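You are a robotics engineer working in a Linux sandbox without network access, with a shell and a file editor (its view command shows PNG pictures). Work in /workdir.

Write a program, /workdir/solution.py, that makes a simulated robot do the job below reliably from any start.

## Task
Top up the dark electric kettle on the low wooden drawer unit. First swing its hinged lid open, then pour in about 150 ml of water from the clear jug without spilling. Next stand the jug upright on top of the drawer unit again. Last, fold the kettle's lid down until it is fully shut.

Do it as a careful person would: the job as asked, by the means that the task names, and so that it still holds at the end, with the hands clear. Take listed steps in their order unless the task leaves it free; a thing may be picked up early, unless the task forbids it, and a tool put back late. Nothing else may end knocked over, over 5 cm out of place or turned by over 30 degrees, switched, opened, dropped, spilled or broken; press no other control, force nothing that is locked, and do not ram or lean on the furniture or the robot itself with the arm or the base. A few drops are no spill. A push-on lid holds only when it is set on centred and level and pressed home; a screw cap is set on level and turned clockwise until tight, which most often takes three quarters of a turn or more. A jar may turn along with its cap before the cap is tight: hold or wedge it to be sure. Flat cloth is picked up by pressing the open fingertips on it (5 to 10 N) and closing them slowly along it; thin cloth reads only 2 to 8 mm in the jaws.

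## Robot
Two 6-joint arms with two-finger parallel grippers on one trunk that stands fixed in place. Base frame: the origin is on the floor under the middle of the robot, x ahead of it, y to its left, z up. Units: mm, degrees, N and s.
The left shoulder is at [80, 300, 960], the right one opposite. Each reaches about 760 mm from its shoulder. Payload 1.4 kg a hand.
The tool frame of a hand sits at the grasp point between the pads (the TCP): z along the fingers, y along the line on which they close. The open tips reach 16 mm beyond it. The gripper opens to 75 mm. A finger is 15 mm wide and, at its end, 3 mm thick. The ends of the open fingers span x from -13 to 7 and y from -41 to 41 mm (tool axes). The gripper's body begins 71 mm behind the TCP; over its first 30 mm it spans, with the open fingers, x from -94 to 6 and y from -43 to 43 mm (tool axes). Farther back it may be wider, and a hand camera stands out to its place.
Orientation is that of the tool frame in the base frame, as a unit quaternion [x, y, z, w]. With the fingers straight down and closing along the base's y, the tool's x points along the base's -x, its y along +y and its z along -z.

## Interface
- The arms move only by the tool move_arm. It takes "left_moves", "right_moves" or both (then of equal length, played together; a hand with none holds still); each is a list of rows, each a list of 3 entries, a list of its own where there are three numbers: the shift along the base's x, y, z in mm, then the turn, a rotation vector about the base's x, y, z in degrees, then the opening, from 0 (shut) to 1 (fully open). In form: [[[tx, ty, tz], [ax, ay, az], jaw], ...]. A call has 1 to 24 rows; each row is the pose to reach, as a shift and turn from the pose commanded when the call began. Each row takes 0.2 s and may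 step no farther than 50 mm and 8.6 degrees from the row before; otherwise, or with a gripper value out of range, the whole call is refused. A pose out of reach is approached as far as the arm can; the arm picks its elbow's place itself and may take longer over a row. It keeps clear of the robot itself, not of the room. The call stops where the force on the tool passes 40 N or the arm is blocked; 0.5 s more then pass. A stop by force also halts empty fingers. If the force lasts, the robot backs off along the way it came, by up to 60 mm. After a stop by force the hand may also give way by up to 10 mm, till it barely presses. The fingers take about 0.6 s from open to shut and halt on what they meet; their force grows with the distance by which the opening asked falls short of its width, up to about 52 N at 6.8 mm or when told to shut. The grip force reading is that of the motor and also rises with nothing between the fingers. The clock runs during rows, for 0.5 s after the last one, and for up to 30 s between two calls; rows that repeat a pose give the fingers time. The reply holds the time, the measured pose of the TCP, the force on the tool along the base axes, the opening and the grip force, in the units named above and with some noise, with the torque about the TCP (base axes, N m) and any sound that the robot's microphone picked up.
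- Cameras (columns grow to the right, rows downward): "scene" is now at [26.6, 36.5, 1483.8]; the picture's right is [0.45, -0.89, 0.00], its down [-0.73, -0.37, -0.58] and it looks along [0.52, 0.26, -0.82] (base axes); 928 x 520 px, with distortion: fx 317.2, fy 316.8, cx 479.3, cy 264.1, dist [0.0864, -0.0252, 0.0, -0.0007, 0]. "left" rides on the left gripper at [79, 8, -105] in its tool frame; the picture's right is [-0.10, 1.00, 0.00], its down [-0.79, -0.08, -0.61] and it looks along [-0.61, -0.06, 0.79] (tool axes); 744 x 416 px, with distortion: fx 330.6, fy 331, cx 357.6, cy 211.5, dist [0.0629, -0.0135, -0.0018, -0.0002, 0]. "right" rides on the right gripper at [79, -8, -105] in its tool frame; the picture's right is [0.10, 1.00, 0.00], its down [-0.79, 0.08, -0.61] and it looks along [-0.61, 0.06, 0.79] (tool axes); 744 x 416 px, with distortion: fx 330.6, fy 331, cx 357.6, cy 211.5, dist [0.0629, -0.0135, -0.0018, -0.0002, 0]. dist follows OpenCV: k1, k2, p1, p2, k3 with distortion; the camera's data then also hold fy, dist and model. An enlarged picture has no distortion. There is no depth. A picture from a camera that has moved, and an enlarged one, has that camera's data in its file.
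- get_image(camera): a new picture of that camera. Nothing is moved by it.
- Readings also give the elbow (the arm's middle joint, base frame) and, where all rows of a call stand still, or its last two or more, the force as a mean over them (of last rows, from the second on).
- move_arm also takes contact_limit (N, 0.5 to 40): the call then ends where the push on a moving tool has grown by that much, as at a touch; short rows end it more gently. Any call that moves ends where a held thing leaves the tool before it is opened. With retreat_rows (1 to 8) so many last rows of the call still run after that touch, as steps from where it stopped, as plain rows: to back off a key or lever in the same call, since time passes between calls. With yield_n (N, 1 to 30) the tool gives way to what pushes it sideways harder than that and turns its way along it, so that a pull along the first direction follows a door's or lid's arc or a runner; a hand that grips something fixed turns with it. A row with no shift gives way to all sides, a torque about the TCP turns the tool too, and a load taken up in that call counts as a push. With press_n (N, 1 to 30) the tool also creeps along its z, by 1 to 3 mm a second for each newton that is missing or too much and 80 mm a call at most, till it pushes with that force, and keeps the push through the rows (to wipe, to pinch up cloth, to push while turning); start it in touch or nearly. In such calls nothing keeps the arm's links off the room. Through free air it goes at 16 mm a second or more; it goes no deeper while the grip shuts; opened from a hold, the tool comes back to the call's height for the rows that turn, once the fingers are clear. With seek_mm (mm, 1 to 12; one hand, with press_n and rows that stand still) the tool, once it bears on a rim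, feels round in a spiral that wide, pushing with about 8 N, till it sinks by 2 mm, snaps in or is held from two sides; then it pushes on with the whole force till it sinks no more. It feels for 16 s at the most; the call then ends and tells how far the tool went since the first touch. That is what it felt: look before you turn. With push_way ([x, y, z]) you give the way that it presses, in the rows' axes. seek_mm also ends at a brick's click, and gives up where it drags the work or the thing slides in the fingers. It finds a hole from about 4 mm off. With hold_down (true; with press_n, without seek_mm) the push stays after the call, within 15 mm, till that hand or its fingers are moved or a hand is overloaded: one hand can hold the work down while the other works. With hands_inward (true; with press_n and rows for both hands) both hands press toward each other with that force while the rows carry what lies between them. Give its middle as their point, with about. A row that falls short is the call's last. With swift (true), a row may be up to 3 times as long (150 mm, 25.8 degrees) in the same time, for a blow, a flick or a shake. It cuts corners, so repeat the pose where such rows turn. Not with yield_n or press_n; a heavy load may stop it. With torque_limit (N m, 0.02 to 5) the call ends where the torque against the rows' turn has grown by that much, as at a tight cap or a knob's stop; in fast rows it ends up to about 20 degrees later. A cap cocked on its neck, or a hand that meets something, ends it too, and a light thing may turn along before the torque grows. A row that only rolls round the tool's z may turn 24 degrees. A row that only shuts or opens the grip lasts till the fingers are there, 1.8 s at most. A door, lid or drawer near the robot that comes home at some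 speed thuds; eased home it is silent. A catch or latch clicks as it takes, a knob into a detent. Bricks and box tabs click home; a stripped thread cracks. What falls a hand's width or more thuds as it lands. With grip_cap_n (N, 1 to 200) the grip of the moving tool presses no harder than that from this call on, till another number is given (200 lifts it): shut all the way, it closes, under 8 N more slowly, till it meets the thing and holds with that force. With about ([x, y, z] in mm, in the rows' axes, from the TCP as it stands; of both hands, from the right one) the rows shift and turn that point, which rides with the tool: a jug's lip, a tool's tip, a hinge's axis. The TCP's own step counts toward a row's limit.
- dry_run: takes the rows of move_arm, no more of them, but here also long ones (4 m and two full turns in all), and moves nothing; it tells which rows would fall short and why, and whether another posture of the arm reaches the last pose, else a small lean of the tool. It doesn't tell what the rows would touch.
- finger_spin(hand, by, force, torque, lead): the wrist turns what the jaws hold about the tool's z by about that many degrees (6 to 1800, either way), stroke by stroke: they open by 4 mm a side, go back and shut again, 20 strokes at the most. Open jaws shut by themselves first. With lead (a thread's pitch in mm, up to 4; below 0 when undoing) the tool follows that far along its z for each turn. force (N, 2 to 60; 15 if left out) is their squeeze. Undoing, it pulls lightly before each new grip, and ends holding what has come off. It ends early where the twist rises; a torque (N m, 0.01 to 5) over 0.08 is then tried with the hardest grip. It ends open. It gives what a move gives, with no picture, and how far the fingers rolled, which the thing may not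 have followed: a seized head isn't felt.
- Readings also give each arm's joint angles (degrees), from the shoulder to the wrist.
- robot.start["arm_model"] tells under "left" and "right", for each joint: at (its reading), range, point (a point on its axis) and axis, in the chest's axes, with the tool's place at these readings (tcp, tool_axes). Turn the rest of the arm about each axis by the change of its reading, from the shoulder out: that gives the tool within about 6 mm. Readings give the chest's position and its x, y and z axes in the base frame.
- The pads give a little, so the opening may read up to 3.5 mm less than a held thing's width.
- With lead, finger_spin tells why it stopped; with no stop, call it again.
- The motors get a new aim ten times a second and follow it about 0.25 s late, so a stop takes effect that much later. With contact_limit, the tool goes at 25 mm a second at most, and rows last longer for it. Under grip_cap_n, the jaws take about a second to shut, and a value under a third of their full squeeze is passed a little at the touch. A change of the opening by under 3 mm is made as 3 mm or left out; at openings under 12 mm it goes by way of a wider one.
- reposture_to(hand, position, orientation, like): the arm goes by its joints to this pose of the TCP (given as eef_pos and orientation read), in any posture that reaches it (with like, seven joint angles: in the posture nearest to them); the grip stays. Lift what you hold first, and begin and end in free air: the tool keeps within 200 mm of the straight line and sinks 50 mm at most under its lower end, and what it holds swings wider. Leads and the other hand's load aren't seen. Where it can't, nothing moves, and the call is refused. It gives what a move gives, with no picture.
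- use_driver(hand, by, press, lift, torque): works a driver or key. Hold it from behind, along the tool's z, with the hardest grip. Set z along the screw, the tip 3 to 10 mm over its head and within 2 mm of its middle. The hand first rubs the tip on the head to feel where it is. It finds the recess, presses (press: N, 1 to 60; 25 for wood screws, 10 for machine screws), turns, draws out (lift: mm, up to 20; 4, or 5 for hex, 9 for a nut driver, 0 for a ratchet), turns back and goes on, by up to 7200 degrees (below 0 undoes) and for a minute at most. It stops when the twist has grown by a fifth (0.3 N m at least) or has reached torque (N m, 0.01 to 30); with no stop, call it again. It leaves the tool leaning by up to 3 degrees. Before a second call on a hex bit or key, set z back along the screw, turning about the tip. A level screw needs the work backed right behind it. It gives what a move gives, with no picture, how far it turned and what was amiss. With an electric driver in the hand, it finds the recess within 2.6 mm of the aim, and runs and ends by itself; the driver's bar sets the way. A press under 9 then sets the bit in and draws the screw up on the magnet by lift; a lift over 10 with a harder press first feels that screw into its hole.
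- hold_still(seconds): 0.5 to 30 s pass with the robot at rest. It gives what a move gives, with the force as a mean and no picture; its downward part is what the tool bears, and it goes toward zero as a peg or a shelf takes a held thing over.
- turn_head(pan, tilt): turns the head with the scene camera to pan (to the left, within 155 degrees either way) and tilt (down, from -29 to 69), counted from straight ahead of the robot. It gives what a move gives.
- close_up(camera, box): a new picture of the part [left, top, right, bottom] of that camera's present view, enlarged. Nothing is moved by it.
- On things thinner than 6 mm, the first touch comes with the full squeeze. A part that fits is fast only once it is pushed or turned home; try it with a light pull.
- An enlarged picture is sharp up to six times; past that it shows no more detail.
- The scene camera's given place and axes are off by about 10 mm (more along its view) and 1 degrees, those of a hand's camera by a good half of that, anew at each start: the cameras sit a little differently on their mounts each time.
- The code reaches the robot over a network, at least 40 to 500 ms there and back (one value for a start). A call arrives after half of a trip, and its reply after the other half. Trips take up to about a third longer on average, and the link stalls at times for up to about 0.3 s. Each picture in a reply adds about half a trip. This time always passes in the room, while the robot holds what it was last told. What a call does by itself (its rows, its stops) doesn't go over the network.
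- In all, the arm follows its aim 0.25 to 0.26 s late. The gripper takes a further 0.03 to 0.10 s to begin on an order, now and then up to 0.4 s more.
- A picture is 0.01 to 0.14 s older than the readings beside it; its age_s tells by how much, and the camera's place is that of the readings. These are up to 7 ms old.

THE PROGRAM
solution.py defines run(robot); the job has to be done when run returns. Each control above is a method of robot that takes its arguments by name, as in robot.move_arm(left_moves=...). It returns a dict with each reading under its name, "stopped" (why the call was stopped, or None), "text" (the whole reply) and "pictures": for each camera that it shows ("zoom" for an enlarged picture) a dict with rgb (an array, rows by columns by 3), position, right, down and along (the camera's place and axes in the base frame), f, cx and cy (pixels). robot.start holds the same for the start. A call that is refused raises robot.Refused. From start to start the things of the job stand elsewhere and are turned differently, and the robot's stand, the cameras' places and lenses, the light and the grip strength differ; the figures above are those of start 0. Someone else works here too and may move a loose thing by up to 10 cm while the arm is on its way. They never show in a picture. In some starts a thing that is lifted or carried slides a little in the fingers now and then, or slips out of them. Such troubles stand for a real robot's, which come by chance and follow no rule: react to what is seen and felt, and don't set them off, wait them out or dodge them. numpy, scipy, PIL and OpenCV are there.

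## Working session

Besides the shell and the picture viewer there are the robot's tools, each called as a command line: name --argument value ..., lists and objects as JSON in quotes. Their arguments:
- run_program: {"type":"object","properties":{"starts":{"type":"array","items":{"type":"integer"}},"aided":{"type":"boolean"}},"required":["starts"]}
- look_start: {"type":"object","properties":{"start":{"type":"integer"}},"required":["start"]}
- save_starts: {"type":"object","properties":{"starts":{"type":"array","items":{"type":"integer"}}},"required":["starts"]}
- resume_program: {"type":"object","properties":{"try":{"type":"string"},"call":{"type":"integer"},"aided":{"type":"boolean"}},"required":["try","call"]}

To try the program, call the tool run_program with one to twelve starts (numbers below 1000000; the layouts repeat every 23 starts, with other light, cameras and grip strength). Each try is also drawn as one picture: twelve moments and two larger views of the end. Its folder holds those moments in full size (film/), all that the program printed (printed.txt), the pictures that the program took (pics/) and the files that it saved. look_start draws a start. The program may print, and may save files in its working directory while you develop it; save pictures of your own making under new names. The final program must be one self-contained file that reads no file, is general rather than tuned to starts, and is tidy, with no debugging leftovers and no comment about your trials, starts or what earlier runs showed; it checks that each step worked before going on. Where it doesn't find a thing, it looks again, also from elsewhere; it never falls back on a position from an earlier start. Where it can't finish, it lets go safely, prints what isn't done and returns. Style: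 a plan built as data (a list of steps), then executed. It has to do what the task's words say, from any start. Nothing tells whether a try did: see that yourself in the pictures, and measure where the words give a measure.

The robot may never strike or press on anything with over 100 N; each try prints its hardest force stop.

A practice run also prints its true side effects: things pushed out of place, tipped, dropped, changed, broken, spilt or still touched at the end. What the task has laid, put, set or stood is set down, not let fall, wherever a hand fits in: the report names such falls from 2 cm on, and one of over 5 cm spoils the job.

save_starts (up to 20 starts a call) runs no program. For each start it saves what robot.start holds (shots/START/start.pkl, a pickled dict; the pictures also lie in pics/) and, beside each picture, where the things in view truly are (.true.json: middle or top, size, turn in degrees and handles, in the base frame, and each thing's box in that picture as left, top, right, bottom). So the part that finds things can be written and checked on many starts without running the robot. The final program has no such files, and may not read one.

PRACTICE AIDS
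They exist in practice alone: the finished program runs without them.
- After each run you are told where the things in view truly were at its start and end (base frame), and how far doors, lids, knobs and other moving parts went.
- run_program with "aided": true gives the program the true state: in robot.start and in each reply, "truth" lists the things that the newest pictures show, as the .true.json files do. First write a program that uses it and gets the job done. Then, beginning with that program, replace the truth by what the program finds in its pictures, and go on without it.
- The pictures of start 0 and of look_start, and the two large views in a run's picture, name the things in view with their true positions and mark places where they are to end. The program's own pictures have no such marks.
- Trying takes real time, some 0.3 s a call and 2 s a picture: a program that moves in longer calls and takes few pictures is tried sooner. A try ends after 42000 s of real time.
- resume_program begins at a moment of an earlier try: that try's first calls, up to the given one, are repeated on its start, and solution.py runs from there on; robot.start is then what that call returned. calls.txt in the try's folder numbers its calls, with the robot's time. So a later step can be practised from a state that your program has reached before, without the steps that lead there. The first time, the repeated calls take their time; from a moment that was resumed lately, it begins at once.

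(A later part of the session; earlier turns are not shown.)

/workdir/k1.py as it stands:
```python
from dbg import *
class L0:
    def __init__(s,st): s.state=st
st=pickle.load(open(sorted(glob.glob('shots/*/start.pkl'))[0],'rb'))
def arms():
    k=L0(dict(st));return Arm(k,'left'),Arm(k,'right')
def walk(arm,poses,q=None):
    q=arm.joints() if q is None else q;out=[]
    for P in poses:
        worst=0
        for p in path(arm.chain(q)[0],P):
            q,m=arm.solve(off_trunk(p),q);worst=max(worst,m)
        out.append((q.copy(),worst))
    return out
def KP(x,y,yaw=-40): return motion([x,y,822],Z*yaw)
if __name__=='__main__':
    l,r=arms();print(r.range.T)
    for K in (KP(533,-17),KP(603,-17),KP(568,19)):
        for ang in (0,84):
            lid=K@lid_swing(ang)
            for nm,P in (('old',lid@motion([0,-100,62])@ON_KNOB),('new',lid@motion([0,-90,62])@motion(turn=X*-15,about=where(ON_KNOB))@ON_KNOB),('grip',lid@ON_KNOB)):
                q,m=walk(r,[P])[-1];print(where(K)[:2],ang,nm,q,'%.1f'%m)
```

```bash
cd /workdir && sed -n 420,1000p main.py
```

```text
class Arm:
    """One arm, steered through its joints, which are soft and do not read quite true."""

    def __init__(self, link, side):
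        self.link, self.side = link, side
        model, chest = link.state["arm_model"][side], np.array(link.state["chest position"])
        self.used = [i for i, axis in enumerate(model["axis"]) if norm(axis) > .5]
        self.zero, self.range, points, axes = (
            np.array(model[key], float)[self.used] for key in ("at", "range", "point", "axis"))
        self.points, self.axes = points + chest, unit(axes)
        self.range[2, 0] += 12      # the elbow stays bent
        tool_axes = np.array(model["tool_axes"])
        self.tool = frame(tool_axes[2], tool_axes[0], model["tcp"] + chest)
        self.skew = np.zeros(6)     # true joint angles less their readings, as far as seen
        self.bias = np.zeros(6)     # what the aim needs beyond friction and load
        self.way = np.zeros(6)      # the direction in which each joint last moved
        self.load = NO_LOAD         # the weight in the hand, and its place in the tool frame
        self.mount = None           # the camera's pose in the tool frame
        self.offset = np.zeros(3)   # where this arm finds things, less where the head sees them
        self.way_out = None         # the move, in tool axes, that takes the fingers clear
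        self.jaw = 1.
        self.aim = self.goal = self.joints()
        self.park = motion([-40, 0, 60]) @ self.pose()

    def reading(self, name):
        return self.link.state[f"{self.side}_{name}"]

    def chain(self, joints):
        """The tool's pose, with a point on each joint's axis and its direction."""
        pose, points, axes = np.eye(4), [], []
        for angle, point, axis in zip(joints - self.zero, self.points, self.axes):
            points.append(place(pose, point)[0])
            axes.append(pose[:3, :3] @ axis)
            pose = pose @ motion(turn=axis * angle, about=point)
        return pose @ self.tool, np.array(points), np.array(axes)

    def solve(self, target, joints):
        """Joint angles near the given ones for a pose, and by how much they miss it."""
        low, high = (self.range + [2, -2]).T
        for _ in range(40):
            pose, points, axes = self.chain(joints)
            move, turn = gap(pose, target)
            miss = np.r_[move, 200 * np.radians(turn)]
            if norm(miss) < .03:
                break
            rates = np.c_[np.cross(axes, where(pose) - points), 200 * axes]
            pull = rates @ miss
            rates[(joints <= low) & (pull < 0) | (joints >= high) & (pull > 0)] = 0
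            damping = (25 + 300 * norm(miss)) * np.eye(6)
            step = np.degrees(np.linalg.solve(rates @ rates.T + damping, rates @ miss))
            joints = np.clip(joints + step, low, high)
        return joints, norm(miss)

    def read_pose(self):
        turn = Rotation.from_quat(self.reading("orientation")).as_rotvec(degrees=True)
        return motion(self.reading("eef_pos"), turn)

    def joints(self):
        return self.solve(self.read_pose(), np.array(self.reading("joint angles"))[self.used])[0]

    def pose(self):
        return self.chain(self.joints() + self.skew)[0]

    def give(self, joints, force, at, torque=(0, 0, 0)):
        """How far the aim must lie beyond these joint angles to exert a force at a tool point."""
        pose, points, axes = self.chain(joints)
        levers = np.cross(axes, place(pose, at) - points) / 1000
        return np.degrees((levers @ force + axes @ torque) / STIFFNESS)

    def drive(self, aims, **options):
        """Send the joint aims, cut into rows of an allowed length."""
        steps, last = [], self.aim
        for aim in aims:
            move, turn = gap(self.chain(last)[0], self.chain(aim)[0])
            count = int(np.ceil(max(1, norm(move) / 38, norm(turn) / 7)))
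            steps += list(np.linspace(last, aim, count + 1)[1:])
            last = aim
        for first in range(0, len(steps), 24):
            start, part = self.chain(self.aim)[0], steps[first:first + 24]
            rows = [[*(v.tolist() for v in gap(start, self.chain(aim)[0])), self.jaw] for aim in part]
            reply = self.link.call("move_arm", **{f"{self.side}_moves": rows}, **options)
            short = "hand out of reach" in reply["text"]
            self.aim = self.joints() + self.bias * short if short or reply["stopped"] else part[-1]
            require(not reply["stopped"], f"the {self.side} arm was stopped: {reply['stopped']}")
            require(not short, f"the {self.side} arm fell short")

    def ramp(self, aim, rows, still=0):
        self.drive(list(np.linspace(self.aim, aim, rows + 1)[1:]) + [aim] * still)

    def set_jaw(self, opening, force=200):
        """Open or shut the fingers where they are; returns their width."""
        self.jaw = opening
        self.drive([self.aim] * 7, grip_cap_n=force)
        return self.reading("width")

    def follow(self, poses):
        joints, aims = self.joints(), []
        weight, weight_at = self.load
        for pose in poses:
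            true, miss = self.solve(off_trunk(pose), joints + self.skew)
            require(miss < 12, f"a pose is out of the {self.side} arm's reach")
            change, joints = true - self.skew - joints, true - self.skew
            self.way = np.where(np.abs(change) > .02, np.sign(change), self.way)
            aims.append(joints + self.way * STICTION + self.bias + self.give(joints, Z * weight, weight_at))
        self.goal = joints
        self.drive(aims)

    def go(self, target, stride=30, swing=6, within=None):
        """Move straight to a pose; with a tolerance, make up for what the joints then lack."""
        self.follow(path(self.pose(), target, stride, swing))
        for _ in range(4 if within else 0):
            joints = self.joints()
            move, turn = gap(self.chain(joints)[0], self.chain(self.goal)[0])
            if norm(move) < within and norm(turn) < within / 2:
                break
            lack = np.where(np.abs(self.goal - joints) > .07, self.goal - joints, 0)
            way = np.where(lack != 0, np.sign(lack), self.way)
            bias = np.clip(self.bias + .8 * lack, -BIAS_LIMIT, BIAS_LIMIT)
            self.ramp(self.aim + bias - self.bias + .8 * (way - self.way) * STICTION, 1, 1)
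            self.way, self.bias = way, bias

    def push(self, joints, force=(0, 0, 0), at=(0, 0, 0), torque=(0, 0, 0), rows=2):
        """Stay at these joint angles and bear on what the hand touches."""
        self.ramp(joints + self.bias + self.give(joints, force, at, torque), rows)

    def withdraw(self):
        """Stop pushing, let go, leave by the way out that was noted last, and park."""
        if self.way_out is not None:
            self.load = NO_LOAD
            self.push(self.joints(), rows=6)
            if self.jaw == 0 and self.reading("width") > 2:
                self.set_jaw(.5)
            way_out, self.way_out = self.way_out, None
            self.go(self.pose() @ motion(way_out), 20)
        self.jaw = 1.
        self.go(self.park, 36, 7)

    def look(self):
        view = View(self.link.call("get_image", camera=self.side)["pictures"][self.side])
        if self.mount is not None:
            view.camera = self.pose() @ self.mount
        return view

    def calibrate_camera(self):
        """Learn the camera's place on the hand from where the open fingers show."""
        start = self.pose()
        for lift in (25, 50, 75):
            if self.mount is not None:
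                break
            view = self.look()
            view.camera = inv(self.read_pose()) @ view.camera
            curves = finger_shape(self.reading("width"))
            error, score = view.fit(lambda p: moved(curves, motion(p)), np.full(3, 6), runs=4)
            if score > .42:
                self.mount = motion(-error) @ view.camera
            else:
                self.go(motion(Z * lift) @ start @ motion(turn=Y * -lift / 3))
        require(self.mount is not None, f"the {self.side} fingers do not show in their camera")
        if norm(gap(self.pose(), start)[0]) > 5:
            self.go(start)

    def locate(self, shape, guess, slack, twist, least):
        """Find an upright thing with the hand's camera. Its seeming tilt tells the wrist's skew."""
        view = self.look()
        before, points, axes = self.chain(self.joints() + self.skew)
        seen, score = view.fit_pose(shape, guess, slack, twist, points[3], 14 if slack > 6 else 8, 3)
        require(score > least, f"the {self.side} camera does not show what the hand came for")
        wrist = axes[3:]
        self.skew[3:] += np.linalg.solve(wrist @ wrist.T + .01 * np.eye(3), wrist @ gap(seen, guess)[1])
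        return upright(self.pose() @ inv(before) @ seen)


class Link:
    """The robot's controls, with the newest readings and the sounds heard."""

    def __init__(self, robot):
        self.robot, self.state, self.heard = robot, dict(robot.start), ""

    def call(self, control, **arguments):
        try:
            reply = getattr(self.robot, control)(**arguments)
        except self.robot.Refused as refusal:
            raise Trouble(f"{control} was refused: {refusal}") from refusal
        self.state.update(reply)
        self.heard += "".join(row for row in reply["text"].splitlines() if row.startswith("heard"))
        return reply


class Head:
    """The head camera. What it finds is in its own, slightly displaced, idea of the base frame."""

    POSTS = [(0, 57), (20, 62), (-20, 52), (0, 42)]

    def __init__(self, link):
        self.link, self.view = link, None

    def turn(self, pan, tilt):
        self.link.call("turn_head", pan=pan, tilt=tilt)
        self.view = View(self.link.call("get_image", camera="scene")["pictures"]["scene"])

    def close_up(self, middle, reach):
        size = np.array(self.view.tone.shape[1::-1])
        half = size / size[1] * reach * self.view.focal[0] / norm(middle - where(self.view.camera))
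        half = np.minimum(half, size / 2 - 1)
        centre = np.clip(self.view.project(middle), half, size - half)
        box = [int(value) for value in (*(centre - half), *(centre + half))]
        return View(self.link.call("close_up", camera="scene", box=box)["pictures"]["zoom"])

    def find_kettle(self):
        """The kettle's pose and its lid's angle."""
        for guess in self.view.candidates(kettle_outline(), UNIT_HEIGHT + KETTLE_HEIGHT, 3):
            view = self.close_up(where(guess) - Z * 45, 165)
            fits = [fit_kettle(view, guess, angle) for angle in (0, LID_OPEN)]
            kettle, angle, score = max(fits, key=lambda fit: fit[2])
            if score > .3:
                return upright(kettle), angle
        return None

    def find_jug(self, near):
        """The jug's pose, with x along its handle, and the volume in it."""
        height = near[2] - KETTLE_HEIGHT + JUG_HEIGHT
        wide = self.close_up(np.r_[near[:2], height], 330)
        for guess in wide.candidates([Curve(ring(JUG_RADIUS, 0), "blue", 1)], height, 4):
            view = self.close_up(where(guess) - Z * 50, 110)
            jug, score = view.fit_pose(jug_shape, guess, 8, np.array([.7, .7, .01]))
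            volume, clearness = read_water(view, jug, .004)
            if score > .2 and clearness > .2:
                turned = [jug @ motion(turn=Z * angle) for angle in range(360)]
                return max(turned, key=lambda j: view.score(moved(handle_shape(view.eye(j)), j))[0]), volume
        return None

    def search(self, name, find, *hints):
        """Look for a thing, from other head positions too if it does not show."""
        for post in self.POSTS:
            self.turn(*post)
            found = find(*hints)
            if found is not None:
                return found
        raise Trouble(f"the {name} is nowhere to be seen")


# ---------------------------------------------------------------------------- the job

FINGERTIP = np.array([-2, 2.8, 16])     # the spot of the shut fingers that bears on the spout
ON_SPOUT = frame(lean(50, -Z, X), -Y, [-78, 0, -.5]) @ motion(-FINGERTIP)       # kettle frame
ON_KNOB = frame(lean(15, Y, -Z), -Z, [-42, -2, 27])                             # lid frame
PINCH = np.array([0, 0, 8])             # the spot of the fingers that holds the knob
WALL = lean(5, Z, X)
ON_RIM = frame(-lean(35, WALL, Y), Y, 48 * X + Y - 23 * WALL)                   # jug frame
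TILTED_SHORTFALL = 4                    # how much less water shows in the tilted jug than is in it
BESIDE_KETTLE = 155                     # the jug is kept this near the kettle's axis, off the unit's edge

# For each portion: the ml held back, the extra tilt that makes the water run (more on a dry lip),
# and how much the level that shows afterwards counts against what the tilt should have left.
PORTIONS = [(30, 1., .35), (0, .6, .8), (0, .6, .8)]


def slid(slide):
    """How the jug is displaced by a move and a turn about the spot where it is pinched."""
    return motion(slide[..., :3], slide[..., 3:], where(ON_RIM))


class Job:
    """What is known about the things, and the steps that work on them."""

    def __init__(self, robot):
        self.link = Link(robot)
        self.head = Head(self.link)
        self.left, self.right = Arm(self.link, "left"), Arm(self.link, "right")
        self.kettle = self.lid_angle = self.jug = None      # as the head sees them
        self.first_volume = self.volume = None              # of the water in the jug
        self.spout_pose = None                              # the left hand's, on the spout
        self.hinged = self.knob_grip = None                 # the kettle and the grip, to the right arm
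        self.held = self.slide = None                       # the jug in the tool frame, and its slide
        self.stand = self.stand_skew = None                 # where it stood, and the arm's skew there

    # What is so

    def see_kettle(self):
        self.kettle, self.lid_angle = self.head.search("kettle", self.head.find_kettle)

    def lid_is_open(self):
        self.see_kettle()
        return self.lid_angle > LID_OPEN - 10

    def lid_is_shut(self):
        self.see_kettle()
        return self.lid_angle < 2 and "click" in self.link.heard

    def water_is_poured(self):
        self.jug, self.volume = self.head.search("jug", self.head.find_jug, where(self.kettle))
        if self.first_volume is None:
            self.first_volume = self.volume
        return self.first_volume - self.volume > WANTED_ML - 15

    # The lid

    def reach_for_spout(self):
        """Bring the left fingertips just over the spout, unless the lid is already off its catch."""
        left = self.left
        if self.lid_angle > 30:
            return
        kettle = motion(left.offset) @ self.kettle
        left.go(kettle @ motion([-45, 0, 95]) @ ON_SPOUT, within=4)
        left.calibrate_camera()
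        kettle = left.locate(kettle_shape, kettle, 14, 2.5, .3)
        left.jaw, left.way_out = 0., ON_SPOUT[:3, :3].T @ [-40, 0, 70]
        left.go(kettle @ motion([-12, 0, 30]) @ ON_SPOUT, 20, within=2)
        kettle = left.locate(kettle_shape, kettle, 4, .7, .3)
        left.offset = where(kettle) - where(self.kettle)
        self.spout_pose = kettle @ ON_SPOUT

    def find_knob(self, lid, span):
        view = self.right.look()
        axis = np.arange(-span, span, .6)
        shifts = np.array(list(product(axis, [0], axis)))
        merit = view.score(moved(knob_face(), lid @ motion(shifts)), 2)
        require(merit.max() > .38, "the lid's knob does not show in the right camera")
        return view, lid @ motion(shifts[merit.argmax()])

    def grip_knob(self):
        right, swing = self.right, lid_swing(self.lid_angle)
        lid = motion(right.offset) @ self.kettle @ swing
        dip = np.interp(self.lid_angle, (0, LID_OPEN), (22, 6))
        right.go(lid @ motion([0, -95, 54], -X * dip, where(ON_KNOB)) @ ON_KNOB, within=4)
        right.calibrate_camera()
        view, lid = self.find_knob(lid, 45)
        if self.lid_angle < 30:     # the edge of a level lid also tells how far away the knob is
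            seen = view.fit_pose(lid_shape, lid, 7, 1.5, place(lid, KNOB)[0], 4)[0]
            lid = motion(place(seen, KNOB)[0] - place(lid, KNOB)[0]) @ lid
        right.jaw, right.way_out = .55, ON_KNOB[:3, :3].T @ [0, -80, 40]
        right.go(lid @ motion([0, -28, 42], -X * 6, where(ON_KNOB)) @ ON_KNOB, 20, within=2)
        lid = self.find_knob(lid, 18)[1]
        right.go(lid @ motion([0, 0, 3]) @ ON_KNOB, 12, within=1.5)
        right.go(lid @ motion([0, 0, -4]) @ ON_KNOB, 4)
        require(11 < right.set_jaw(0) < 18, "the fingers missed the lid's knob")
        self.hinged, self.knob_grip = lid @ inv(swing), inv(lid) @ right.pose()
        right.offset = where(self.hinged) - where(self.kettle)

    def felt_angle(self):
        """The lid's angle, going by the hand on its knob."""
        require(self.right.reading("width") > 10, "the knob slipped out of the fingers")
        shut, now = where(self.knob_grip) - HINGE, where(inv(self.hinged) @ self.right.pose()) - HINGE
        return bearing([-now[0], now[2]]) - bearing([-shut[0], shut[2]])

    def swing_lid(self, angle):
        start = self.felt_angle()
        angles = np.linspace(start, angle, 2 + int(abs(angle - start) / 4))[1:]
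        self.right.follow([self.hinged @ lid_swing(a) @ self.knob_grip for a in angles])

    def hold_kettle_down(self):
        left = self.left
        left.go(motion(Z * 6) @ self.spout_pose, 12, within=1.5)
        left.go(motion(Z * -4) @ self.spout_pose, 4)
        rest = left.joints()
        for force in (3, 6, 10, 14, 18):
            left.push(rest, -Z * force, FINGERTIP)
            miss = place(left.pose(), FINGERTIP) - place(self.spout_pose, FINGERTIP)
            require(norm(miss) < 22, "the left hand slipped off the spout")

    def unlatch_lid(self):
        """Pull at the knob, harder and harder, until the lid follows the hand."""
        right = self.right
        if self.lid_angle > 30:
            return
        self.hold_kettle_down()
        rest, hinge_axis = right.joints(), self.hinged[:3, 1]
        for force in range(3, 24):
            right.push(rest, Z * force, PINCH, hinge_axis * min(1.1, .12 * force))
            if self.felt_angle() > 4:
                break
        right.push(right.joints(), Z * 3, PINCH, rows=4)
        self.swing_lid(15)
        require(self.felt_angle() > 9, "the lid's catch did not give")
        self.left.withdraw()

    def raise_lid(self):
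        self.right.set_jaw(0, 25)
        self.swing_lid(LID_OPEN + 2)

    def lower_lid(self):
        self.link.heard = ""
        self.right.set_jaw(0, 25)
        self.swing_lid(min(5, self.lid_angle))

    def press_lid_home(self):
        """Press on the knob, harder and harder, until the catch clicks."""
        right = self.right
        rest, hinge_axis = right.joints(), self.hinged[:3, 1]
        for force in range(2, 34, 2):
            right.push(rest, -Z * force, PINCH, -hinge_axis * min(.9, force / 25))
            if "click" in self.link.heard:
                return
        raise Trouble("the lid's catch did not click")

    # The jug

    def see_jug_in_hand(self):
        """Measure how the jug hangs in the fingers. Returns the view if the jug shows in it."""
        left = self.left
        require(left.reading("width") > 2, "the jug is not in the fingers")
        view, gripped = left.look(), left.pose() @ inv(ON_RIM)
        curves = near_jug_shape(view.eye(left.pose() @ self.held))

        def model(slide):
            return moved(curves, gripped @ slid(slide))

        def refine(start):
            change, score = view.fit(lambda p: model(start + p), np.r_[[1.3] * 5, .01], 4)
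            return start + change, score

        slides = np.array(list(product([0], [0], range(-36, 9, 2), range(-20, 21, 2), [0, 1.5, 3], [0])))
        starts = self.slide, slides[view.score(model(slides), 2).argmax()]
        slide, score = max(map(refine, starts), key=lambda fit: fit[1])
        if score < .15:
            return None
        self.slide, self.held = slide, inv(ON_RIM) @ slid(slide)
        return view

    def check_grip(self):
        view = self.see_jug_in_hand()
        require(view is not None, "the jug does not show in the hand")
        require(self.slide[2] > -9 and abs(self.slide[3]) < 13, "the jug has slid in the fingers")
        return view

    def carry(self, jug, stride=18, swing=4, within=None):
        self.left.go(jug @ inv(self.held), stride, swing, within)

    def over_stand(self, height):
        """The jug over the place where it stood, drawn back from the spout when it is high."""
        return motion(Z * height - self.kettle[:3, 0] * min(15, height / 5)) @ self.stand

    def grip_jug(self):
        """Pinch the rim on its left, beside the handle, which must not face the lid in the pour."""
        left = self.left
        choices = [self.jug @ motion(turn=-Z * aside) for aside in (-45, -36, *range(40, 131, 10))]
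        jug = motion(left.offset) @ max(choices, key=lambda pose: pose[:3, 0] @ lean(92))
        steep = motion([0, 26, 0], X * 20, where(ON_RIM)) @ ON_RIM
        left.go(jug @ motion(Z * 195) @ steep)
        left.calibrate_camera()
        left.go(jug @ motion(Z * 95) @ steep, within=4)
        jug = left.locate(near_jug_shape, jug, 10, np.array([2, 2, .01]), .22)
        left.jaw, left.way_out = .45, ON_RIM[:3, :3].T @ [0, 22, 195]
        left.go(jug @ motion([0, 11, 53]) @ ON_RIM, 20, within=2)
        jug = left.locate(near_jug_shape, jug, 4, np.array([1, 1, .01]), .18)
        left.go(jug @ ON_RIM, 12, within=1.5)
        require(norm(gap(left.pose(), jug @ ON_RIM)[0]) < 7, "the hand did not get to the jug's rim")
        require(2 < left.set_jaw(0) < 12, "the fingers missed the jug's rim")
        self.held, self.slide = inv(ON_RIM), np.zeros(6)
        self.stand, self.stand_skew = jug, left.skew.copy()
        self.see_jug_in_hand()
        self.stand = upright(left.pose() @ self.held)

    def lift_jug(self):
        self.bear_jug(self.volume)
        inward = (where(self.kettle) - where(self.jug)) * [1, 1, 0]
        self.stand = motion(unit(inward) * np.clip(norm(inward) - BESIDE_KETTLE, -20, 22)) @ self.stand
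        self.carry(self.over_stand(30), 10)
        self.check_grip()
        self.carry(self.over_stand(240))
        self.check_grip()

    def pouring(self, tilt):
        """The jug at this tilt beside the kettle, clear of its rim; from 52 degrees on, lip over mouth."""
        height = 12 + min((KETTLE_RADIUS + 5) * np.tan(np.radians(85 - tilt)), JUG_HEIGHT * lean(tilt)[0])
        spot = np.array([-18, -5, height]) - X * 2.5 * max(0, 52 - tilt) + (Y + Z - X) * max(0, 40 - tilt)
        lip = frame(lean(tilt, Z, -Y), lean(tilt, Y, Z), spot)
        into_reach = motion(turn=Z * np.clip(self.slide[3], -12, 0))
        return motion(self.left.offset) @ self.kettle @ into_reach @ lip @ motion(X * JUG_RADIUS)

    def bring_jug_to_kettle(self):
        self.see_kettle()
        require(self.lid_angle > LID_OPEN - 16, "the lid is no longer open")
        self.carry(self.pouring(25), within=4)
        self.check_grip()
        self.carry(self.pouring(self.waiting_tilt()), within=2)

    def waiting_tilt(self):
        return min(40, tilt_that_keeps(self.volume) - 12)

    def bear_jug(self, volume):
        self.left.load = JUG_WEIGHT + volume / 100, place(self.held, -Z * 80)[0]

    def tip_jug(self, tilt, keep):
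        """Tip slowly to a tilt that is to leave this much in the jug, let it run, and tip back."""
        def sweep(start, end, step):
            tilts = np.linspace(start, end, 2 + int(abs(end - start) / step))[1:]
            self.left.follow([self.pouring(t) @ inv(self.held) for t in tilts])

        waiting, onset = self.waiting_tilt(), min(tilt - 2, tilt_that_keeps(self.volume) - 3)
        sweep(waiting, onset, 2)
        self.bear_jug(keep)
        sweep(onset, tilt, 1)
        self.link.call("hold_still", seconds=3.5)
        sweep(tilt, waiting, 4)
        self.link.call("hold_still", seconds=1)

    def pour(self):
        """Pour most of the water, read what is left, and correct the tilt for the rest by that."""
        error = 0
        self.check_grip()
        for spare, lag, trust in PORTIONS:
            keep = self.first_volume - WANTED_ML + spare
            if self.volume - keep < 10:
                continue
            self.tip_jug(tilt_that_keeps(keep) + lag + error, keep)
            view = self.check_grip()
            seen, clearness = read_water(view, self.left.pose() @ self.held, .05, keep)
            self.volume = keep + (trust * (seen + TILTED_SHORTFALL - keep) if clearness > .14 else 0)
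            error += np.clip(tilt_that_keeps(keep) - tilt_that_keeps(self.volume), -2, 2)

    def stand_jug_down(self):
        left = self.left
        if norm(gap(left.pose() @ self.held, self.stand)[0][:2]) > 50:
            self.carry(self.over_stand(240))
        left.skew = self.stand_skew.copy()
        self.see_jug_in_hand()
        self.carry(self.over_stand(40), within=3)
        self.see_jug_in_hand()
        for height in range(8, -23, -6):
            target = motion(Z * height) @ self.stand
            self.carry(target, 6)
            if gap(target, left.pose() @ self.held)[0][2] > 8:
                break
        self.held = None
        left.withdraw()

    def clear_hands(self):
        """Stand the jug down if it is still held, let go of everything, and park the arms."""
        if self.held is not None and self.left.reading("width") > 2:
            self.stand_jug_down()
        self.held = None
        for arm in (self.left, self.right):
            if norm(gap(arm.pose(), arm.park)[0]) > 40:
                arm.withdraw()


Stage = namedtuple("Stage", "goal reached steps")

PLAN = [
    Stage("open the lid", Job.lid_is_open,
          [Job.reach_for_spout, Job.grip_knob, Job.unlatch_lid, Job.raise_lid]),
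    Stage("pour the water and stand the jug down", Job.water_is_poured,
          [Job.grip_jug, Job.lift_jug, Job.bring_jug_to_kettle, Job.pour, Job.stand_jug_down]),
    Stage("shut the lid", Job.lid_is_shut,
          [Job.grip_knob, Job.lower_lid, Job.press_lid_home]),
]
ATTEMPTS = 6


def attempt(job, steps):
    """Take the steps in turn; tells whether all of them worked."""
    try:
        for step in steps:
            step(job)
    except Trouble as trouble:
        print(f"Setback: {trouble}.")
        return False
    return True


def carry_out(job, stage):
    """Work through the stage's steps, from a fresh look each time, until its goal shows."""
    for _ in range(ATTEMPTS):
        if stage.reached(job):
            return
        attempt(job, stage.steps)
        require(any(attempt(job, [Job.clear_hands]) for _ in range(3)), "the hands could not be cleared")
    require(stage.reached(job), "the attempts are used up")


def run(robot):
    job = Job(robot)
    for number, stage in enumerate(PLAN):
        try:
            carry_out(job, stage)
        except Trouble as trouble:
            print(f"Stopped, as {trouble}. Not done: {'; '.join(s.goal for s in PLAN[number:])}.")
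            return
    print(f"Done: about {job.first_volume - job.volume:.0f} ml poured, the jug stands, the lid is shut.")
```

```bash
cd /workdir && cat dev.py sl.py; cat k5.py; cat k6.py
```

```text
# ------------------------------------------------------------------ DEV LOGGING
import pickle as _pk, sys as _sys, os as _os
np.set_printoptions(precision=1, suppress=True, linewidth=200)
_T={};_LOG=[];_OUT=open('log.txt','w');_J=[None];_N=[0];_STEP=['']
def _p(*a): print(*a,file=_OUT,flush=True)
def _f(v): return ' '.join('%.1f'%x for x in np.ravel(v))
def _truth():
    if not _T: return ''
    l,k,j=_T.get('kettle lid'),_T.get('electric kettle'),_T.get('water jug');s=''
    if l: s+=' lid %.1f'%l['now']
    if k: s+=' K %s t%s y%s'%(_f(k['centre']),k['tilt'],k['yaw'])
    if j: s+=' J %s t%s y%s'%(_f(j['centre']),j['tilt'],j['yaw'])
    return s
_call=Link.call
def _call2(self,control,**a):
    r=_call(self,control,**a);_N[0]+=1
    for t in r.get('truth') or []: _T[t['name']]=t
    if control in('move_arm','hold_still'):
        side='right' if 'right_moves' in a else 'left'
        extra=[x for x in r['text'].split('\n') if 'out of reach' in x or not x.startswith(('left','right','chest','head ','clock'))]
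        j=_J[0]
        if j is not None and j.held is not None:
            P=j.left.pose()@j.held;extra.append('  est J %s t%.1f'%(_f(place(P,-60*Z)),tilt_of(P)))
        _p('   #%d t%.1f %s n%d P %s F %s w%.1f |%s'%(_N[0],r['clock'],side[0],len(a.get(side+'_moves',[])),_f(r[side+'_eef_pos']),_f(r[side+'_force']),r[side+'_width'],_truth()),*extra)
    return r
Link.call=_call2
_look=Arm.look
def _look2(self):
    v=_look(self);j=_J[0]
    _LOG.append(dict(n=_N[0],step=_STEP[0],side=self.side,camera=v.camera.copy(),tool=self.pose(),read=self.read_pose(),skew=self.skew.copy(),T=dict(_T),held=None if j.held is None else j.held.copy(),width=self.reading('width'),volume=j.volume,kettle=j.kettle,offset=self.offset.copy(),clock=self.link.state['clock'],q=self.joints()))
    _pk.dump(_LOG,open('looks.pkl','wb'));_p('   look #%d %s'%(_N[0],self.side))
    return v
Arm.look=_look2
_fp=View.fit_pose
def _fp2(self,shape,guess,slack,twist,pivot=None,coarsest=8,runs=2):
    P,sc=_fp(self,shape,guess,slack,twist,pivot,coarsest,runs)
    if coarsest>2: _p('   fit %s sc %.2f move %s turn %s'%(shape.__name__,sc,*map(_f,gap(guess,P))))
    return P,sc
View.fit_pose=_fp2
def _wrap(fn):
    def g(job,*a):
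        _J[0]=job;_STEP[0]=fn.__name__;_p('>>',fn.__name__,'#%d'%_N[0])
        try: r=fn(job,*a)
        except Trouble as e: _p('!!',e);raise
        _p('<<',fn.__name__,r,'lid',None if job.lid_angle is None else '%.1f'%job.lid_angle,'V',None if job.volume is None else '%.1f'%job.volume,'offL',_f(job.left.offset),'offR',_f(job.right.offset),'skew',_f(job.left.skew[3:]),'|',_truth())
        return r
    return g
PLAN=[Stage(s.goal,_wrap(s.reached),[_wrap(x) for x in s.steps]) for s in PLAN]
Job.clear_hands=_wrap(Job.clear_hands)

_rw=read_water
def read_water(*a):
    r=_rw(*a);_p('   water %.1f sc %.2f'%r,a[3:]);return r
_fk=Job.find_knob
def _fk2(self,lid,span):
    v,l=_fk(self,lid,span);_p('   knob sc %.2f shift'%v.score(moved(knob_face(),l),2)[0],_f(where(inv(lid)@l)));return v,l
Job.find_knob=_fk2

_sj=Job.see_jug_in_hand
_vf=View.fit
_SC=[0]
def _vf2(self,*a,**k):
    r=_vf(self,*a,**k);_SC[0]=r[1];return r
View.fit=_vf2
def _sj2(self):
    try: return _sj(self)
    finally: _p('   fit held_jug_shape sc %.2f slide %s'%(_SC[0],_f(self.slide[:5])))
Job.see_jug_in_hand=_sj2
import sys,re,glob
# compact digest of dev logs: sl.py run [starts]
run=sys.argv[1]
for d in sorted(glob.glob(f'/workdir/runs/{run}_start*'),key=lambda p:int(p.split('start')[1])):
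    s=d.split('start')[1]
    if sys.argv[2:] and s not in sys.argv[2:]: continue
    out=[];step='';cnt=0
    for x in open(d+'/log.txt'):
        x=x.strip()
        if x.startswith('#'): cnt+=1
        if x.startswith('<< unlatch'): out.append('pop%d'%(cnt-13))
        if x.startswith('<< press_lid'): out.append('press%d%s'%(2*cnt,'' if 'click' in prev else ' NOCLICK'))
        if x.startswith('fit held') : sl='z'+x.split()[7]+'r'+x.split()[8]
        if x.startswith('<< stand_jug'): out.append('slide'+sl)
        prev=x
        if x.startswith('>>'): step=x.split()[1];cnt=0
        elif x.startswith('!!'): out.append('\n      !![%s] %s\n     '%(step,x[3:70]))
        elif x.startswith('knob'): out.append('k'+x.split()[2][1:])
        elif x.startswith('fit kettle_shape'): out.append('K'+x.split()[3][1:])
        elif x.startswith('fit lid_shape'): out.append('L'+x.split()[3][1:])
        elif x.startswith(('fit jug_shape','fit held_jug_shape','fit near_jug_shape')) and step!='water_is_poured': out.append('j'+x.split()[3][1:])
        elif x.startswith('water'): out.append('[V%s %s]'%(x.split()[1],x.split()[3][1:]))
        elif x.startswith('<< lid_is'):
            t=re.search(r'\|\s+lid (\S+)',x);out.append('(lid %s/%s)'%(x.split()[4],t.group(1) if t else '?'))
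        elif ' n0 ' in x and 'est J' in x and step=='pour':
            t=re.search(r' t(\d+) y\S+\s+est J .* t(\S+)',x)
            if t and float(t.group(2))>50: out.append('<tilt %s/%s>'%(t.group(2),t.group(1)))
    print(s+':',*out)
from k1 import *
l,r=arms()
L=looks('032',65)[112]
lid=motion(L['offset'])@L['kettle']@lid_swing(84.8)
for nm,ld in (('guess',lid@motion([0,0,3])),('fit',motion([5.1,9.2,0])@lid@motion([0,0,3]))):
    o=walk(r,[ld@motion([0,-28,42],-X*6,where(ON_KNOB))@ON_KNOB,ld@motion([0,0,3])@ON_KNOB],L['q'])
    print(nm,*['%s %.0f'%(q,m) for q,m in o])
print(r.points,r.axes,where(r.tool))
P=L['tool']@motion(ON_KNOB[:3,:3].T@[0,-80,40])
q,m=walk(r,[P],L['q'])[0];print(q,m)
for p in path(P,r.park,36,7):
    q,m=r.solve(off_trunk(p),q);print(q,'%.0f'%m)
from k1 import *
l,r=arms();rng=np.random.default_rng(0)
for K in (KP(618,-17,-32),KP(610,-17,-35),KP(533,-17,-38)):
  for roll in (0,-20,-35,-50,20,35,50):
    lid=K@lid_swing(85);G=lid@ON_KNOB;R=lid@motion(turn=Y*roll,about=KNOB)
    seq=[R@motion([0,-95,54],-X*6,where(ON_KNOB))@ON_KNOB,R@motion([0,-28,42],-X*6,where(ON_KNOB))@ON_KNOB,G]
    o=walk(r,seq);E=[]
    for _ in range(30):
        sk=rng.normal(0,1,6)*[.5,.5,.5,3,3,3]
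        seen=r.chain(o[1][0])[0]@inv(r.chain(o[1][0]+sk)[0])@G
        q,m=r.solve(seen,o[2][0]);E.append(where(inv(lid)@r.chain(q+sk)[0])-where(ON_KNOB))
    cam=[place(inv(lid)@r.chain(q)[0],[79,-8,-105])[0]-KNOB for q,m in o[:2]]
    print(where(K)[:2],roll,*['%s %.0f'%(np.round(q[2:]).astype(int),m) for q,m in o],'err',np.std(E,0),'cam',*np.round(cam))
```

```bash
cd /workdir && cat k1.py; grep -n -E "^>>|^<<|^!!|look|knob|fit " runs/032_start65/log.txt | cut -c1-220 | head -120
```

```text
from dbg import *
class L0:
    def __init__(s,st): s.state=st
st=pickle.load(open(sorted(glob.glob('shots/*/start.pkl'))[0],'rb'))
def arms():
    k=L0(dict(st));return Arm(k,'left'),Arm(k,'right')
def walk(arm,poses,q=None):
    q=arm.joints() if q is None else q;out=[]
    for P in poses:
        worst=0
        for p in path(arm.chain(q)[0],P):
            q,m=arm.solve(off_trunk(p),q);worst=max(worst,m)
        out.append((q.copy(),worst))
    return out
def KP(x,y,yaw=-40): return motion([x,y,822],Z*yaw)
if __name__=='__main__':
    l,r=arms();print(r.range.T)
    for K in (KP(533,-17),KP(603,-17),KP(568,19)):
        for ang in (0,84):
            lid=K@lid_swing(ang)
            for nm,P in (('old',lid@motion([0,-100,62])@ON_KNOB),('new',lid@motion([0,-90,62])@motion(turn=X*-15,about=where(ON_KNOB))@ON_KNOB),('grip',lid@ON_KNOB)):
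                q,m=walk(r,[P])[-1];print(where(K)[:2],ang,nm,q,'%.1f'%m)
1:>> lid_is_open #0
2:   fit round_parts sc 0.53 move 0.9 0.7 -2.1 turn 0.9 0.0 -0.0
3:   fit shape sc 0.48 move -1.6 0.3 1.3 turn -0.2 -0.3 -1.4
4:   fit shape sc 0.48 move 0.6 -0.1 -0.4 turn -0.0 0.0 0.2
5:   fit round_parts sc 0.51 move 0.2 -0.6 8.4 turn 1.3 1.2 0.0
6:   fit shape sc 0.35 move -0.5 -0.0 0.7 turn 0.0 0.2 -1.4
7:   fit shape sc 0.36 move -0.2 -0.0 0.2 turn 0.0 0.0 -0.0
8:<< lid_is_open False lid -0.3 V None offL 0.0 0.0 0.0 offR 0.0 0.0 0.0 skew 0.0 0.0 0.0 |  lid -0.0 K 621.0 -32.0 719.0 t0 y-40.0 J 441.0 64.0 660.0 t0 y-136.0
9:>> reach_for_spout #3
11:   look #5 left
12:   look #6 left
13:   fit kettle_shape sc 0.36 move -7.1 -21.0 -12.8 turn 0.6 2.0 -2.3
15:   look #8 left
16:   fit kettle_shape sc 0.37 move -0.0 -2.6 0.8 turn -0.4 0.4 0.1
17:<< reach_for_spout None lid -0.3 V None offL 11.6 -18.7 -0.9 offR 0.0 0.0 0.0 skew -2.6 1.9 1.1 |  lid -0.0 K 621.0 -32.0 719.0 t0 y-40.0 J 441.0 64.0 660.0 t0 y-136.0
18:>> grip_knob #8
20:   look #10 right
21:   look #11 right
22:   knob sc 0.72 shift 10.2 -0.0 -9.0
23:   fit lid_shape sc 0.64 move -11.2 -15.8 5.5 turn -1.8 0.7 -1.6
26:   look #14 right
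27:   knob sc 0.70 shift -0.0 0.0 0.6
33:<< grip_knob None lid -0.3 V None offL 11.6 -18.7 -0.9 offR -2.0 -20.4 -3.2 skew -2.6 1.9 1.1 |  lid -0.0 K 622.0 -32.0 720.0 t1 y-38.0 J 441.0 64.0 660.0 t0 y-136.0
34:>> unlatch_lid #19
55:<< unlatch_lid None lid -0.3 V None offL 11.6 -18.7 -0.9 offR -2.0 -20.4 -3.2 skew -2.6 1.9 1.1 |  lid 16.2 K 623.0 -31.0 720.0 t1 y-37.0 J 441.0 64.0 660.0 t0 y-136.0
56:>> raise_lid #39
59:<< raise_lid None lid -0.3 V None offL 11.6 -18.7 -0.9 offR -2.0 -20.4 -3.2 skew -2.6 1.9 1.1 |  lid 85.0 K 623.0 -31.0 719.0 t1 y-35.0 J 441.0 64.0 660.0 t0 y-136.0
60:>> clear_hands #41
65:<< clear_hands None lid -0.3 V None offL 11.6 -18.7 -0.9 offR -2.0 -20.4 -3.2 skew -2.6 1.9 1.1 |  lid 84.6 K 623.0 -31.0 719.0 t1 y-35.0 J 441.0 64.0 660.0 t0 y-136.0
66:>> lid_is_open #45
67:   fit round_parts sc 0.44 move 14.0 -0.6 -13.6 turn -0.2 1.6 -0.0
68:   fit shape sc 0.37 move 1.7 0.5 -2.5 turn 0.0 0.5 0.6
69:   fit shape sc 0.37 move 0.0 0.2 0.2 turn 0.0 0.0 -0.4
70:   fit round_parts sc 0.51 move 8.3 -0.4 -2.1 turn -0.6 0.1 -0.0
71:   fit shape sc 0.40 move -1.2 1.1 -2.0 turn 0.1 0.1 -1.8
72:   fit shape sc 0.40 move 0.2 0.0 -0.3 turn 0.0 0.0 0.0
73:<< lid_is_open True lid 85.1 V None offL 11.6 -18.7 -0.9 offR -2.0 -20.4 -3.2 skew -2.6 1.9 1.1 |  lid 84.6 K 623.0 -31.0 719.0 t1 y-35.0 J 441.0 64.0 660.0 t0 y-136.0
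74:>> water_is_poured #48
75:   fit jug_shape sc 0.62 move -6.0 -0.6 12.4 turn 1.7 -0.5 0.0
77:<< water_is_poured False lid 85.1 V 268.0 offL 11.6 -18.7 -0.9 offR -2.0 -20.4 -3.2 skew -2.6 1.9 1.1 |  lid 84.6 K 623.0 -31.0 719.0 t1 y-35.0 J 441.0 64.0 660.0 t0 y-136.0
78:>> grip_jug #52
81:   look #55 left
82:   fit near_jug_shape sc 0.37 move 2.9 1.5 -8.3 turn -0.2 -1.3 -0.0
84:   look #57 left
85:   fit near_jug_shape sc 0.25 move 3.3 -4.3 -4.1 turn 0.2 -0.4 0.0
92:   look #64 left
93:   fit held_jug_shape sc 0.26 slide 1.0 -1.7 2.5 0.3 3.0
94:<< grip_jug None lid 85.1 V 268.0 offL 11.6 -18.7 -0.9 offR -2.0 -20.4 -3.2 skew -1.0 1.2 1.4 |  lid 84.6 K 623.0 -31.0 719.0 t1 y-35.0 J 443.0 65.0 663.0 t3 y-134.0
95:>> lift_jug #64
97:   look #66 left
98:   fit held_jug_shape sc 0.25 slide 0.8 -1.4 2.7 0.1 2.8
100:   look #68 left
101:   fit held_jug_shape sc 0.19 slide 0.7 -2.0 2.4 0.4 2.9
102:<< lift_jug None lid 85.1 V 268.0 offL 11.6 -18.7 -0.9 offR -2.0 -20.4 -3.2 skew -1.0 1.2 1.4 |  lid 84.6 K 623.0 -31.0 719.0 t1 y-35.0 J 450.0 60.0 906.0 t2 y-134.0
103:>> bring_jug_to_kettle #68
104:   fit round_parts sc 0.41 move 14.1 0.9 -15.6 turn -0.3 1.7 -0.0
105:   fit shape sc 0.35 move 2.5 -0.4 -1.9 turn 0.1 0.6 -0.2
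106:   fit shape sc 0.35 move 0.2 -0.0 -0.0 turn 0.0 0.1 0.2
107:   fit round_parts sc 0.47 move 5.7 -0.6 1.1 turn -0.3 0.7 0.0
108:   fit shape sc 0.38 move -0.7 1.2 -3.5 turn -0.1 -0.0 -1.8
109:   fit shape sc 0.38 move -0.1 0.0 0.2 turn 0.0 0.0 -0.0
112:   look #74 left
113:   fit held_jug_shape sc 0.17 slide 0.7 -2.5 2.6 0.0 3.0
118:<< bring_jug_to_kettle None lid 84.8 V 268.0 offL 11.6 -18.7 -0.9 offR -2.0 -20.4 -3.2 skew -1.0 1.2 1.4 |  lid 84.6 K 623.0 -31.0 719.0 t1 y-35.0 J 596.0 72.0 882.0 t40 y177.0
119:>> pour #78
120:   look #79 left
121:   fit held_jug_shape sc 0.23 slide 0.6 -2.3 2.4 0.1 3.1
127:   look #85 left
128:   fit held_jug_shape sc 0.24 slide 0.8 -3.1 2.3 0.1 3.3
135:   look #91 left
136:   fit held_jug_shape sc 0.23 slide 0.7 0.6 2.8 0.1 3.0
138:<< pour None lid 84.8 V 123.1 offL 11.6 -18.7 -0.9 offR -2.0 -20.4 -3.2 skew -1.0 1.2 1.4 |  lid 84.5 K 623.0 -31.0 719.0 t1 y-35.0 J 597.0 71.0 881.0 t40 y177.0
139:>> stand_jug_down #91
141:   look #93 left
142:   fit held_jug_shape sc 0.20 slide 0.8 -1.2 2.7 -0.2 3.0
144:   look #95 left
145:   fit held_jug_shape sc 0.24 slide 0.8 -1.5 2.8 -0.1 2.8
154:<< stand_jug_down None lid 84.8 V 123.1 offL 11.6 -18.7 -0.9 offR -2.0 -20.4 -3.2 skew -1.0 1.2 1.4 |  lid 84.5 K 623.0 -31.0 719.0 t1 y-35.0 J 467.0 50.0 660.0 t0 y-131.0
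155:>> clear_hands #103
156:<< clear_hands None lid 84.8 V 123.1 offL 11.6 -18.7 -0.9 offR -2.0 -20.4 -3.2 skew -1.0 1.2 1.4 |  lid 84.5 K 623.0 -31.0 719.0 t1 y-35.0 J 467.0 50.0 660.0 t0 y-131.0
157:>> water_is_poured #103
158:   fit jug_shape sc 0.62 move -2.8 1.1 10.5 turn 1.6 -0.6 -0.0
160:<< water_is_poured True lid 84.8 V 123.2 offL 11.6 -18.7 -0.9 offR -2.0 -20.4 -3.2 skew -1.0 1.2 1.4 |  lid 84.5 K 623.0 -31.0 719.0 t1 y-35.0 J 467.0 50.0 660.0 t0 y-131.0
161:>> lid_is_shut #107
162:   fit round_parts sc 0.38 move -2.1 -0.2 -0.3 turn 0.1 0.6 -0.0
163:   fit shape sc 0.31 move -0.6 -0.1 0.5 turn 0.1 -0.0 1.5
164:   fit shape sc 0.31 move 0.5 0.1 -0.6 turn 0.0 0.0 -0.8
165:   fit round_parts sc 0.48 move 8.4 -0.4 -2.2 turn -0.6 0.2 0.0
166:   fit shape sc 0.34 move -0.6 1.0 -0.9 turn -0.3 0.1 -1.8
167:   fit shape sc 0.34 move 0.2 -0.0 -0.3 turn 0.0 0.0 -0.1
168:<< lid_is_shut False lid 84.8 V 123.2 offL 11.6 -18.7 -0.9 offR -2.0 -20.4 -3.2 skew -1.0 1.2 1.4 |  lid 84.5 K 623.0 -31.0 719.0 t1 y-35.0 J 467.0 50.0 660.0 t0 y-131.0
169:>> grip_knob #110
171:   look #112 right
172:   knob sc 0.68 shift 0.0 0.0 3.0
173:   fit lid_shape sc 0.62 move 5.1 9.2 -0.1 turn -0.3 0.6 1.6
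174:!! a pose is out of the right arm's reach
175:>> clear_hands #112
178:!! a pose is out of the right arm's reach
179:>> clear_hands #114
180:!! a pose is out of the right arm's reach
181:>> clear_hands #114
182:!! a pose is out of the right arm's reach
```

```bash
cd /workdir && cat dbg.py | head -40; python k1.py; python k5.py
```

```text
import pickle,sys,json,glob,numpy as np,cv2,time
from PIL import Image
import main as M
from main import *
np.set_printoptions(precision=1,suppress=True,linewidth=200)
def sheet(ims,cols,W,out='/tmp/m.png'):
    ims=[cv2.resize(np.asarray(i,np.uint8),(W,round(i.shape[0]*W/i.shape[1])),interpolation=cv2.INTER_AREA if W<i.shape[1] else cv2.INTER_CUBIC) for i in ims]
    h=max(i.shape[0] for i in ims);rows=(len(ims)+cols-1)//cols
    A=np.zeros((h*rows,W*cols,3),np.uint8)
    for k,i in enumerate(ims):A[(k//cols)*h:(k//cols)*h+i.shape[0],(k%cols)*W:(k%cols+1)*W]=i
    Image.fromarray(A).save(out)
def load(run,s): return pickle.load(open(f'/workdir/runs/{run}_start{s}/D.pkl','rb'))
def pic(path):
    p=json.load(open(path[:-4]+'.json'));p['rgb']=np.array(Image.open(path).convert('RGB'));return p
def draw(view,curves,k=2,box=None,col=(255,0,0)):
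    rgb=np.clip((view.tone/16)**2-8,0,255)
    im=cv2.resize((255*(rgb/255)**.6).astype(np.uint8),None,fx=k,fy=k,interpolation=cv2.INTER_CUBIC)
    for c in curves:
        for u,v in view.project(c.points).reshape(-1,2):
            if abs(u)<3000 and abs(v)<3000: cv2.circle(im,(int(round(((u+.5)*k-.5)*16)),int(round(((v+.5)*k-.5)*16))),24,col,-1,cv2.LINE_AA,4)
    if box: im=im[box[1]*k:box[3]*k,box[0]*k:box[2]*k]
    return im
def looks(run,s):
    L=pickle.load(open(f'/workdir/runs/{run}_start{s}/looks.pkl','rb'))
    fs=sorted(f for f in glob.glob(f'/workdir/runs/{run}_start{s}/pics/*.png') if ('left' in f or 'right' in f) and '/000_' not in f)
    assert len(fs)>=len(L),(len(fs),len(L))
    for l,f in zip(L,fs): l['file']=f
    return {l['n']:l for l in L}
def lview(l):
    v=View(pic(l['file']));v.camera=l['camera'].copy();return v
[[-148.  -88.   14.  -88.    2. -118.]
 [ 173.  118.  175.   88.  178.  118.]]
[533. -17.] 0 old [ 22.8  12.7 143.3 -49.3  63.8  -7.6] 0.0
[533. -17.] 0 new [ 25.7  10.8 128.7 -17.1  69.1 -12.7] 0.0
[533. -17.] 0 grip [ 29.5  38.7 121.7 -54.5  70.2  -5.5] 0.0
[533. -17.] 84 old [ -6.2  50.2  95.3 -50.7  18.9  79.7] 0.0
[533. -17.] 84 new [-5.  57.4 71.3 -8.3  5.9 54.6] 0.0
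[533. -17.] 84 grip [  7.3  54.5  88.9 -50.5  32.4  81.8] 0.0
[603. -17.] 0 old [ 18.6  23.4 127.  -43.   59.8  -9. ] 0.0
[603. -17.] 0 new [ 21.4  23.  111.8 -11.4  65.5 -15.3] 0.0
[603. -17.] 0 grip [ 25.1  47.1 103.5 -44.1  66.   -6.8] 0.0
[603. -17.] 84 old [ -5.4  63.7  67.4 -36.5  19.7  79.8] 0.0
[603. -17.] 84 new [-4.4 85.8 16.  12.1  6.6 61. ] 11.8
[603. -17.] 84 grip [  6.4  69.4  57.7 -34.2  31.5  81.7] 0.0
[568.  19.] 0 old [ 26.   20.5 132.  -46.2  66.9  -6.6] 0.0
[568.  19.] 0 new [ 28.3  19.8 116.8 -14.8  71.3 -11.3] 0.0
[568.  19.] 0 grip [ 31.3  45.2 107.8 -47.2  71.9  -5. ] 0.0
[568.  19.] 84 old [ -1.8  56.   83.6 -45.6  23.3  80.6] 0.0
[568.  19.] 84 new [ -1.1  65.8  57.9 -15.3   9.5  66.6] 0.0
[568.  19.] 84 grip [ 10.6  62.3  72.7 -42.3  35.7  82. ] 0.0
guess [  1.4  89.8  16.  -10.8  19.9  80.4] 10 [  6.   78.2  41.6 -26.9  28.5  82.5] 0
fit [  2.2  89.8  16.  -11.3  21.5  80.8] 14 [  6.8  81.2  35.2 -23.7  29.3  82.6] 0
[[  59.9 -300.   919. ]
 [  79.9 -300.1  959.9]
 [ 198.8 -300.8 1195.6]
 [ 440.8 -302.3 1124.3]
 [ 480.3 -302.5 1050.3]
 [ 440.8 -302.5 1015. ]] [[ 0.  0.  1.]
 [ 0.  1.  0.]
 [ 0.  1.  0.]
 [ 0.  1.  0.]
 [-1.  0.  0.]
 [-0. -0. -1.]] [ 396.7 -303.4  884.1]
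[-12.8  78.1  33.1   2.5   4.3  61.4] 0.022840189368139984
[-12.9  79.3  28.5  12.9   4.5  54.3] 0
[-13.   83.7  16.   32.9   5.3  42.4] 2
[-13.2  81.9  16.   44.9   7.3  31.8] 6
[-13.4  79.9  16.   57.5  10.5  20.8] 9
[-13.7  77.9  16.   68.9  14.8  10.9] 10
[-13.8  75.9  16.   78.5  20.    2.9] 8
[-13.8  73.7  16.4  86.   25.9  -3.1] 4
[-13.5  64.8  30.2  83.9  32.3  -6.2] 0
[-13.   55.2  44.8  79.1  39.1  -6.8] 0
[-12.3  47.9  54.8  76.2  46.   -6.9] 0
[-11.2  41.5  63.   74.2  53.   -6.7] 0
[-9.9 35.9 69.9 72.6 59.8 -6.2] 0
[-8.4 31.  75.8 71.5 66.3 -5.4] 0
[-6.8 26.7 81.  70.6 72.2 -4.5] 0
[-5.1 23.2 85.3 70.1 77.5 -3.6] 0
[-3.6 20.3 88.8 69.7 82.  -2.6] 0
[-2.2 18.2 91.6 69.5 85.7 -1.7] 0
[-1.2 16.6 93.5 69.4 88.3 -1. ] 0
[-0.5 15.7 94.7 69.4 89.9 -0.5] 0
[-0.3 15.4 95.1 69.4 90.5 -0.3] 0
```

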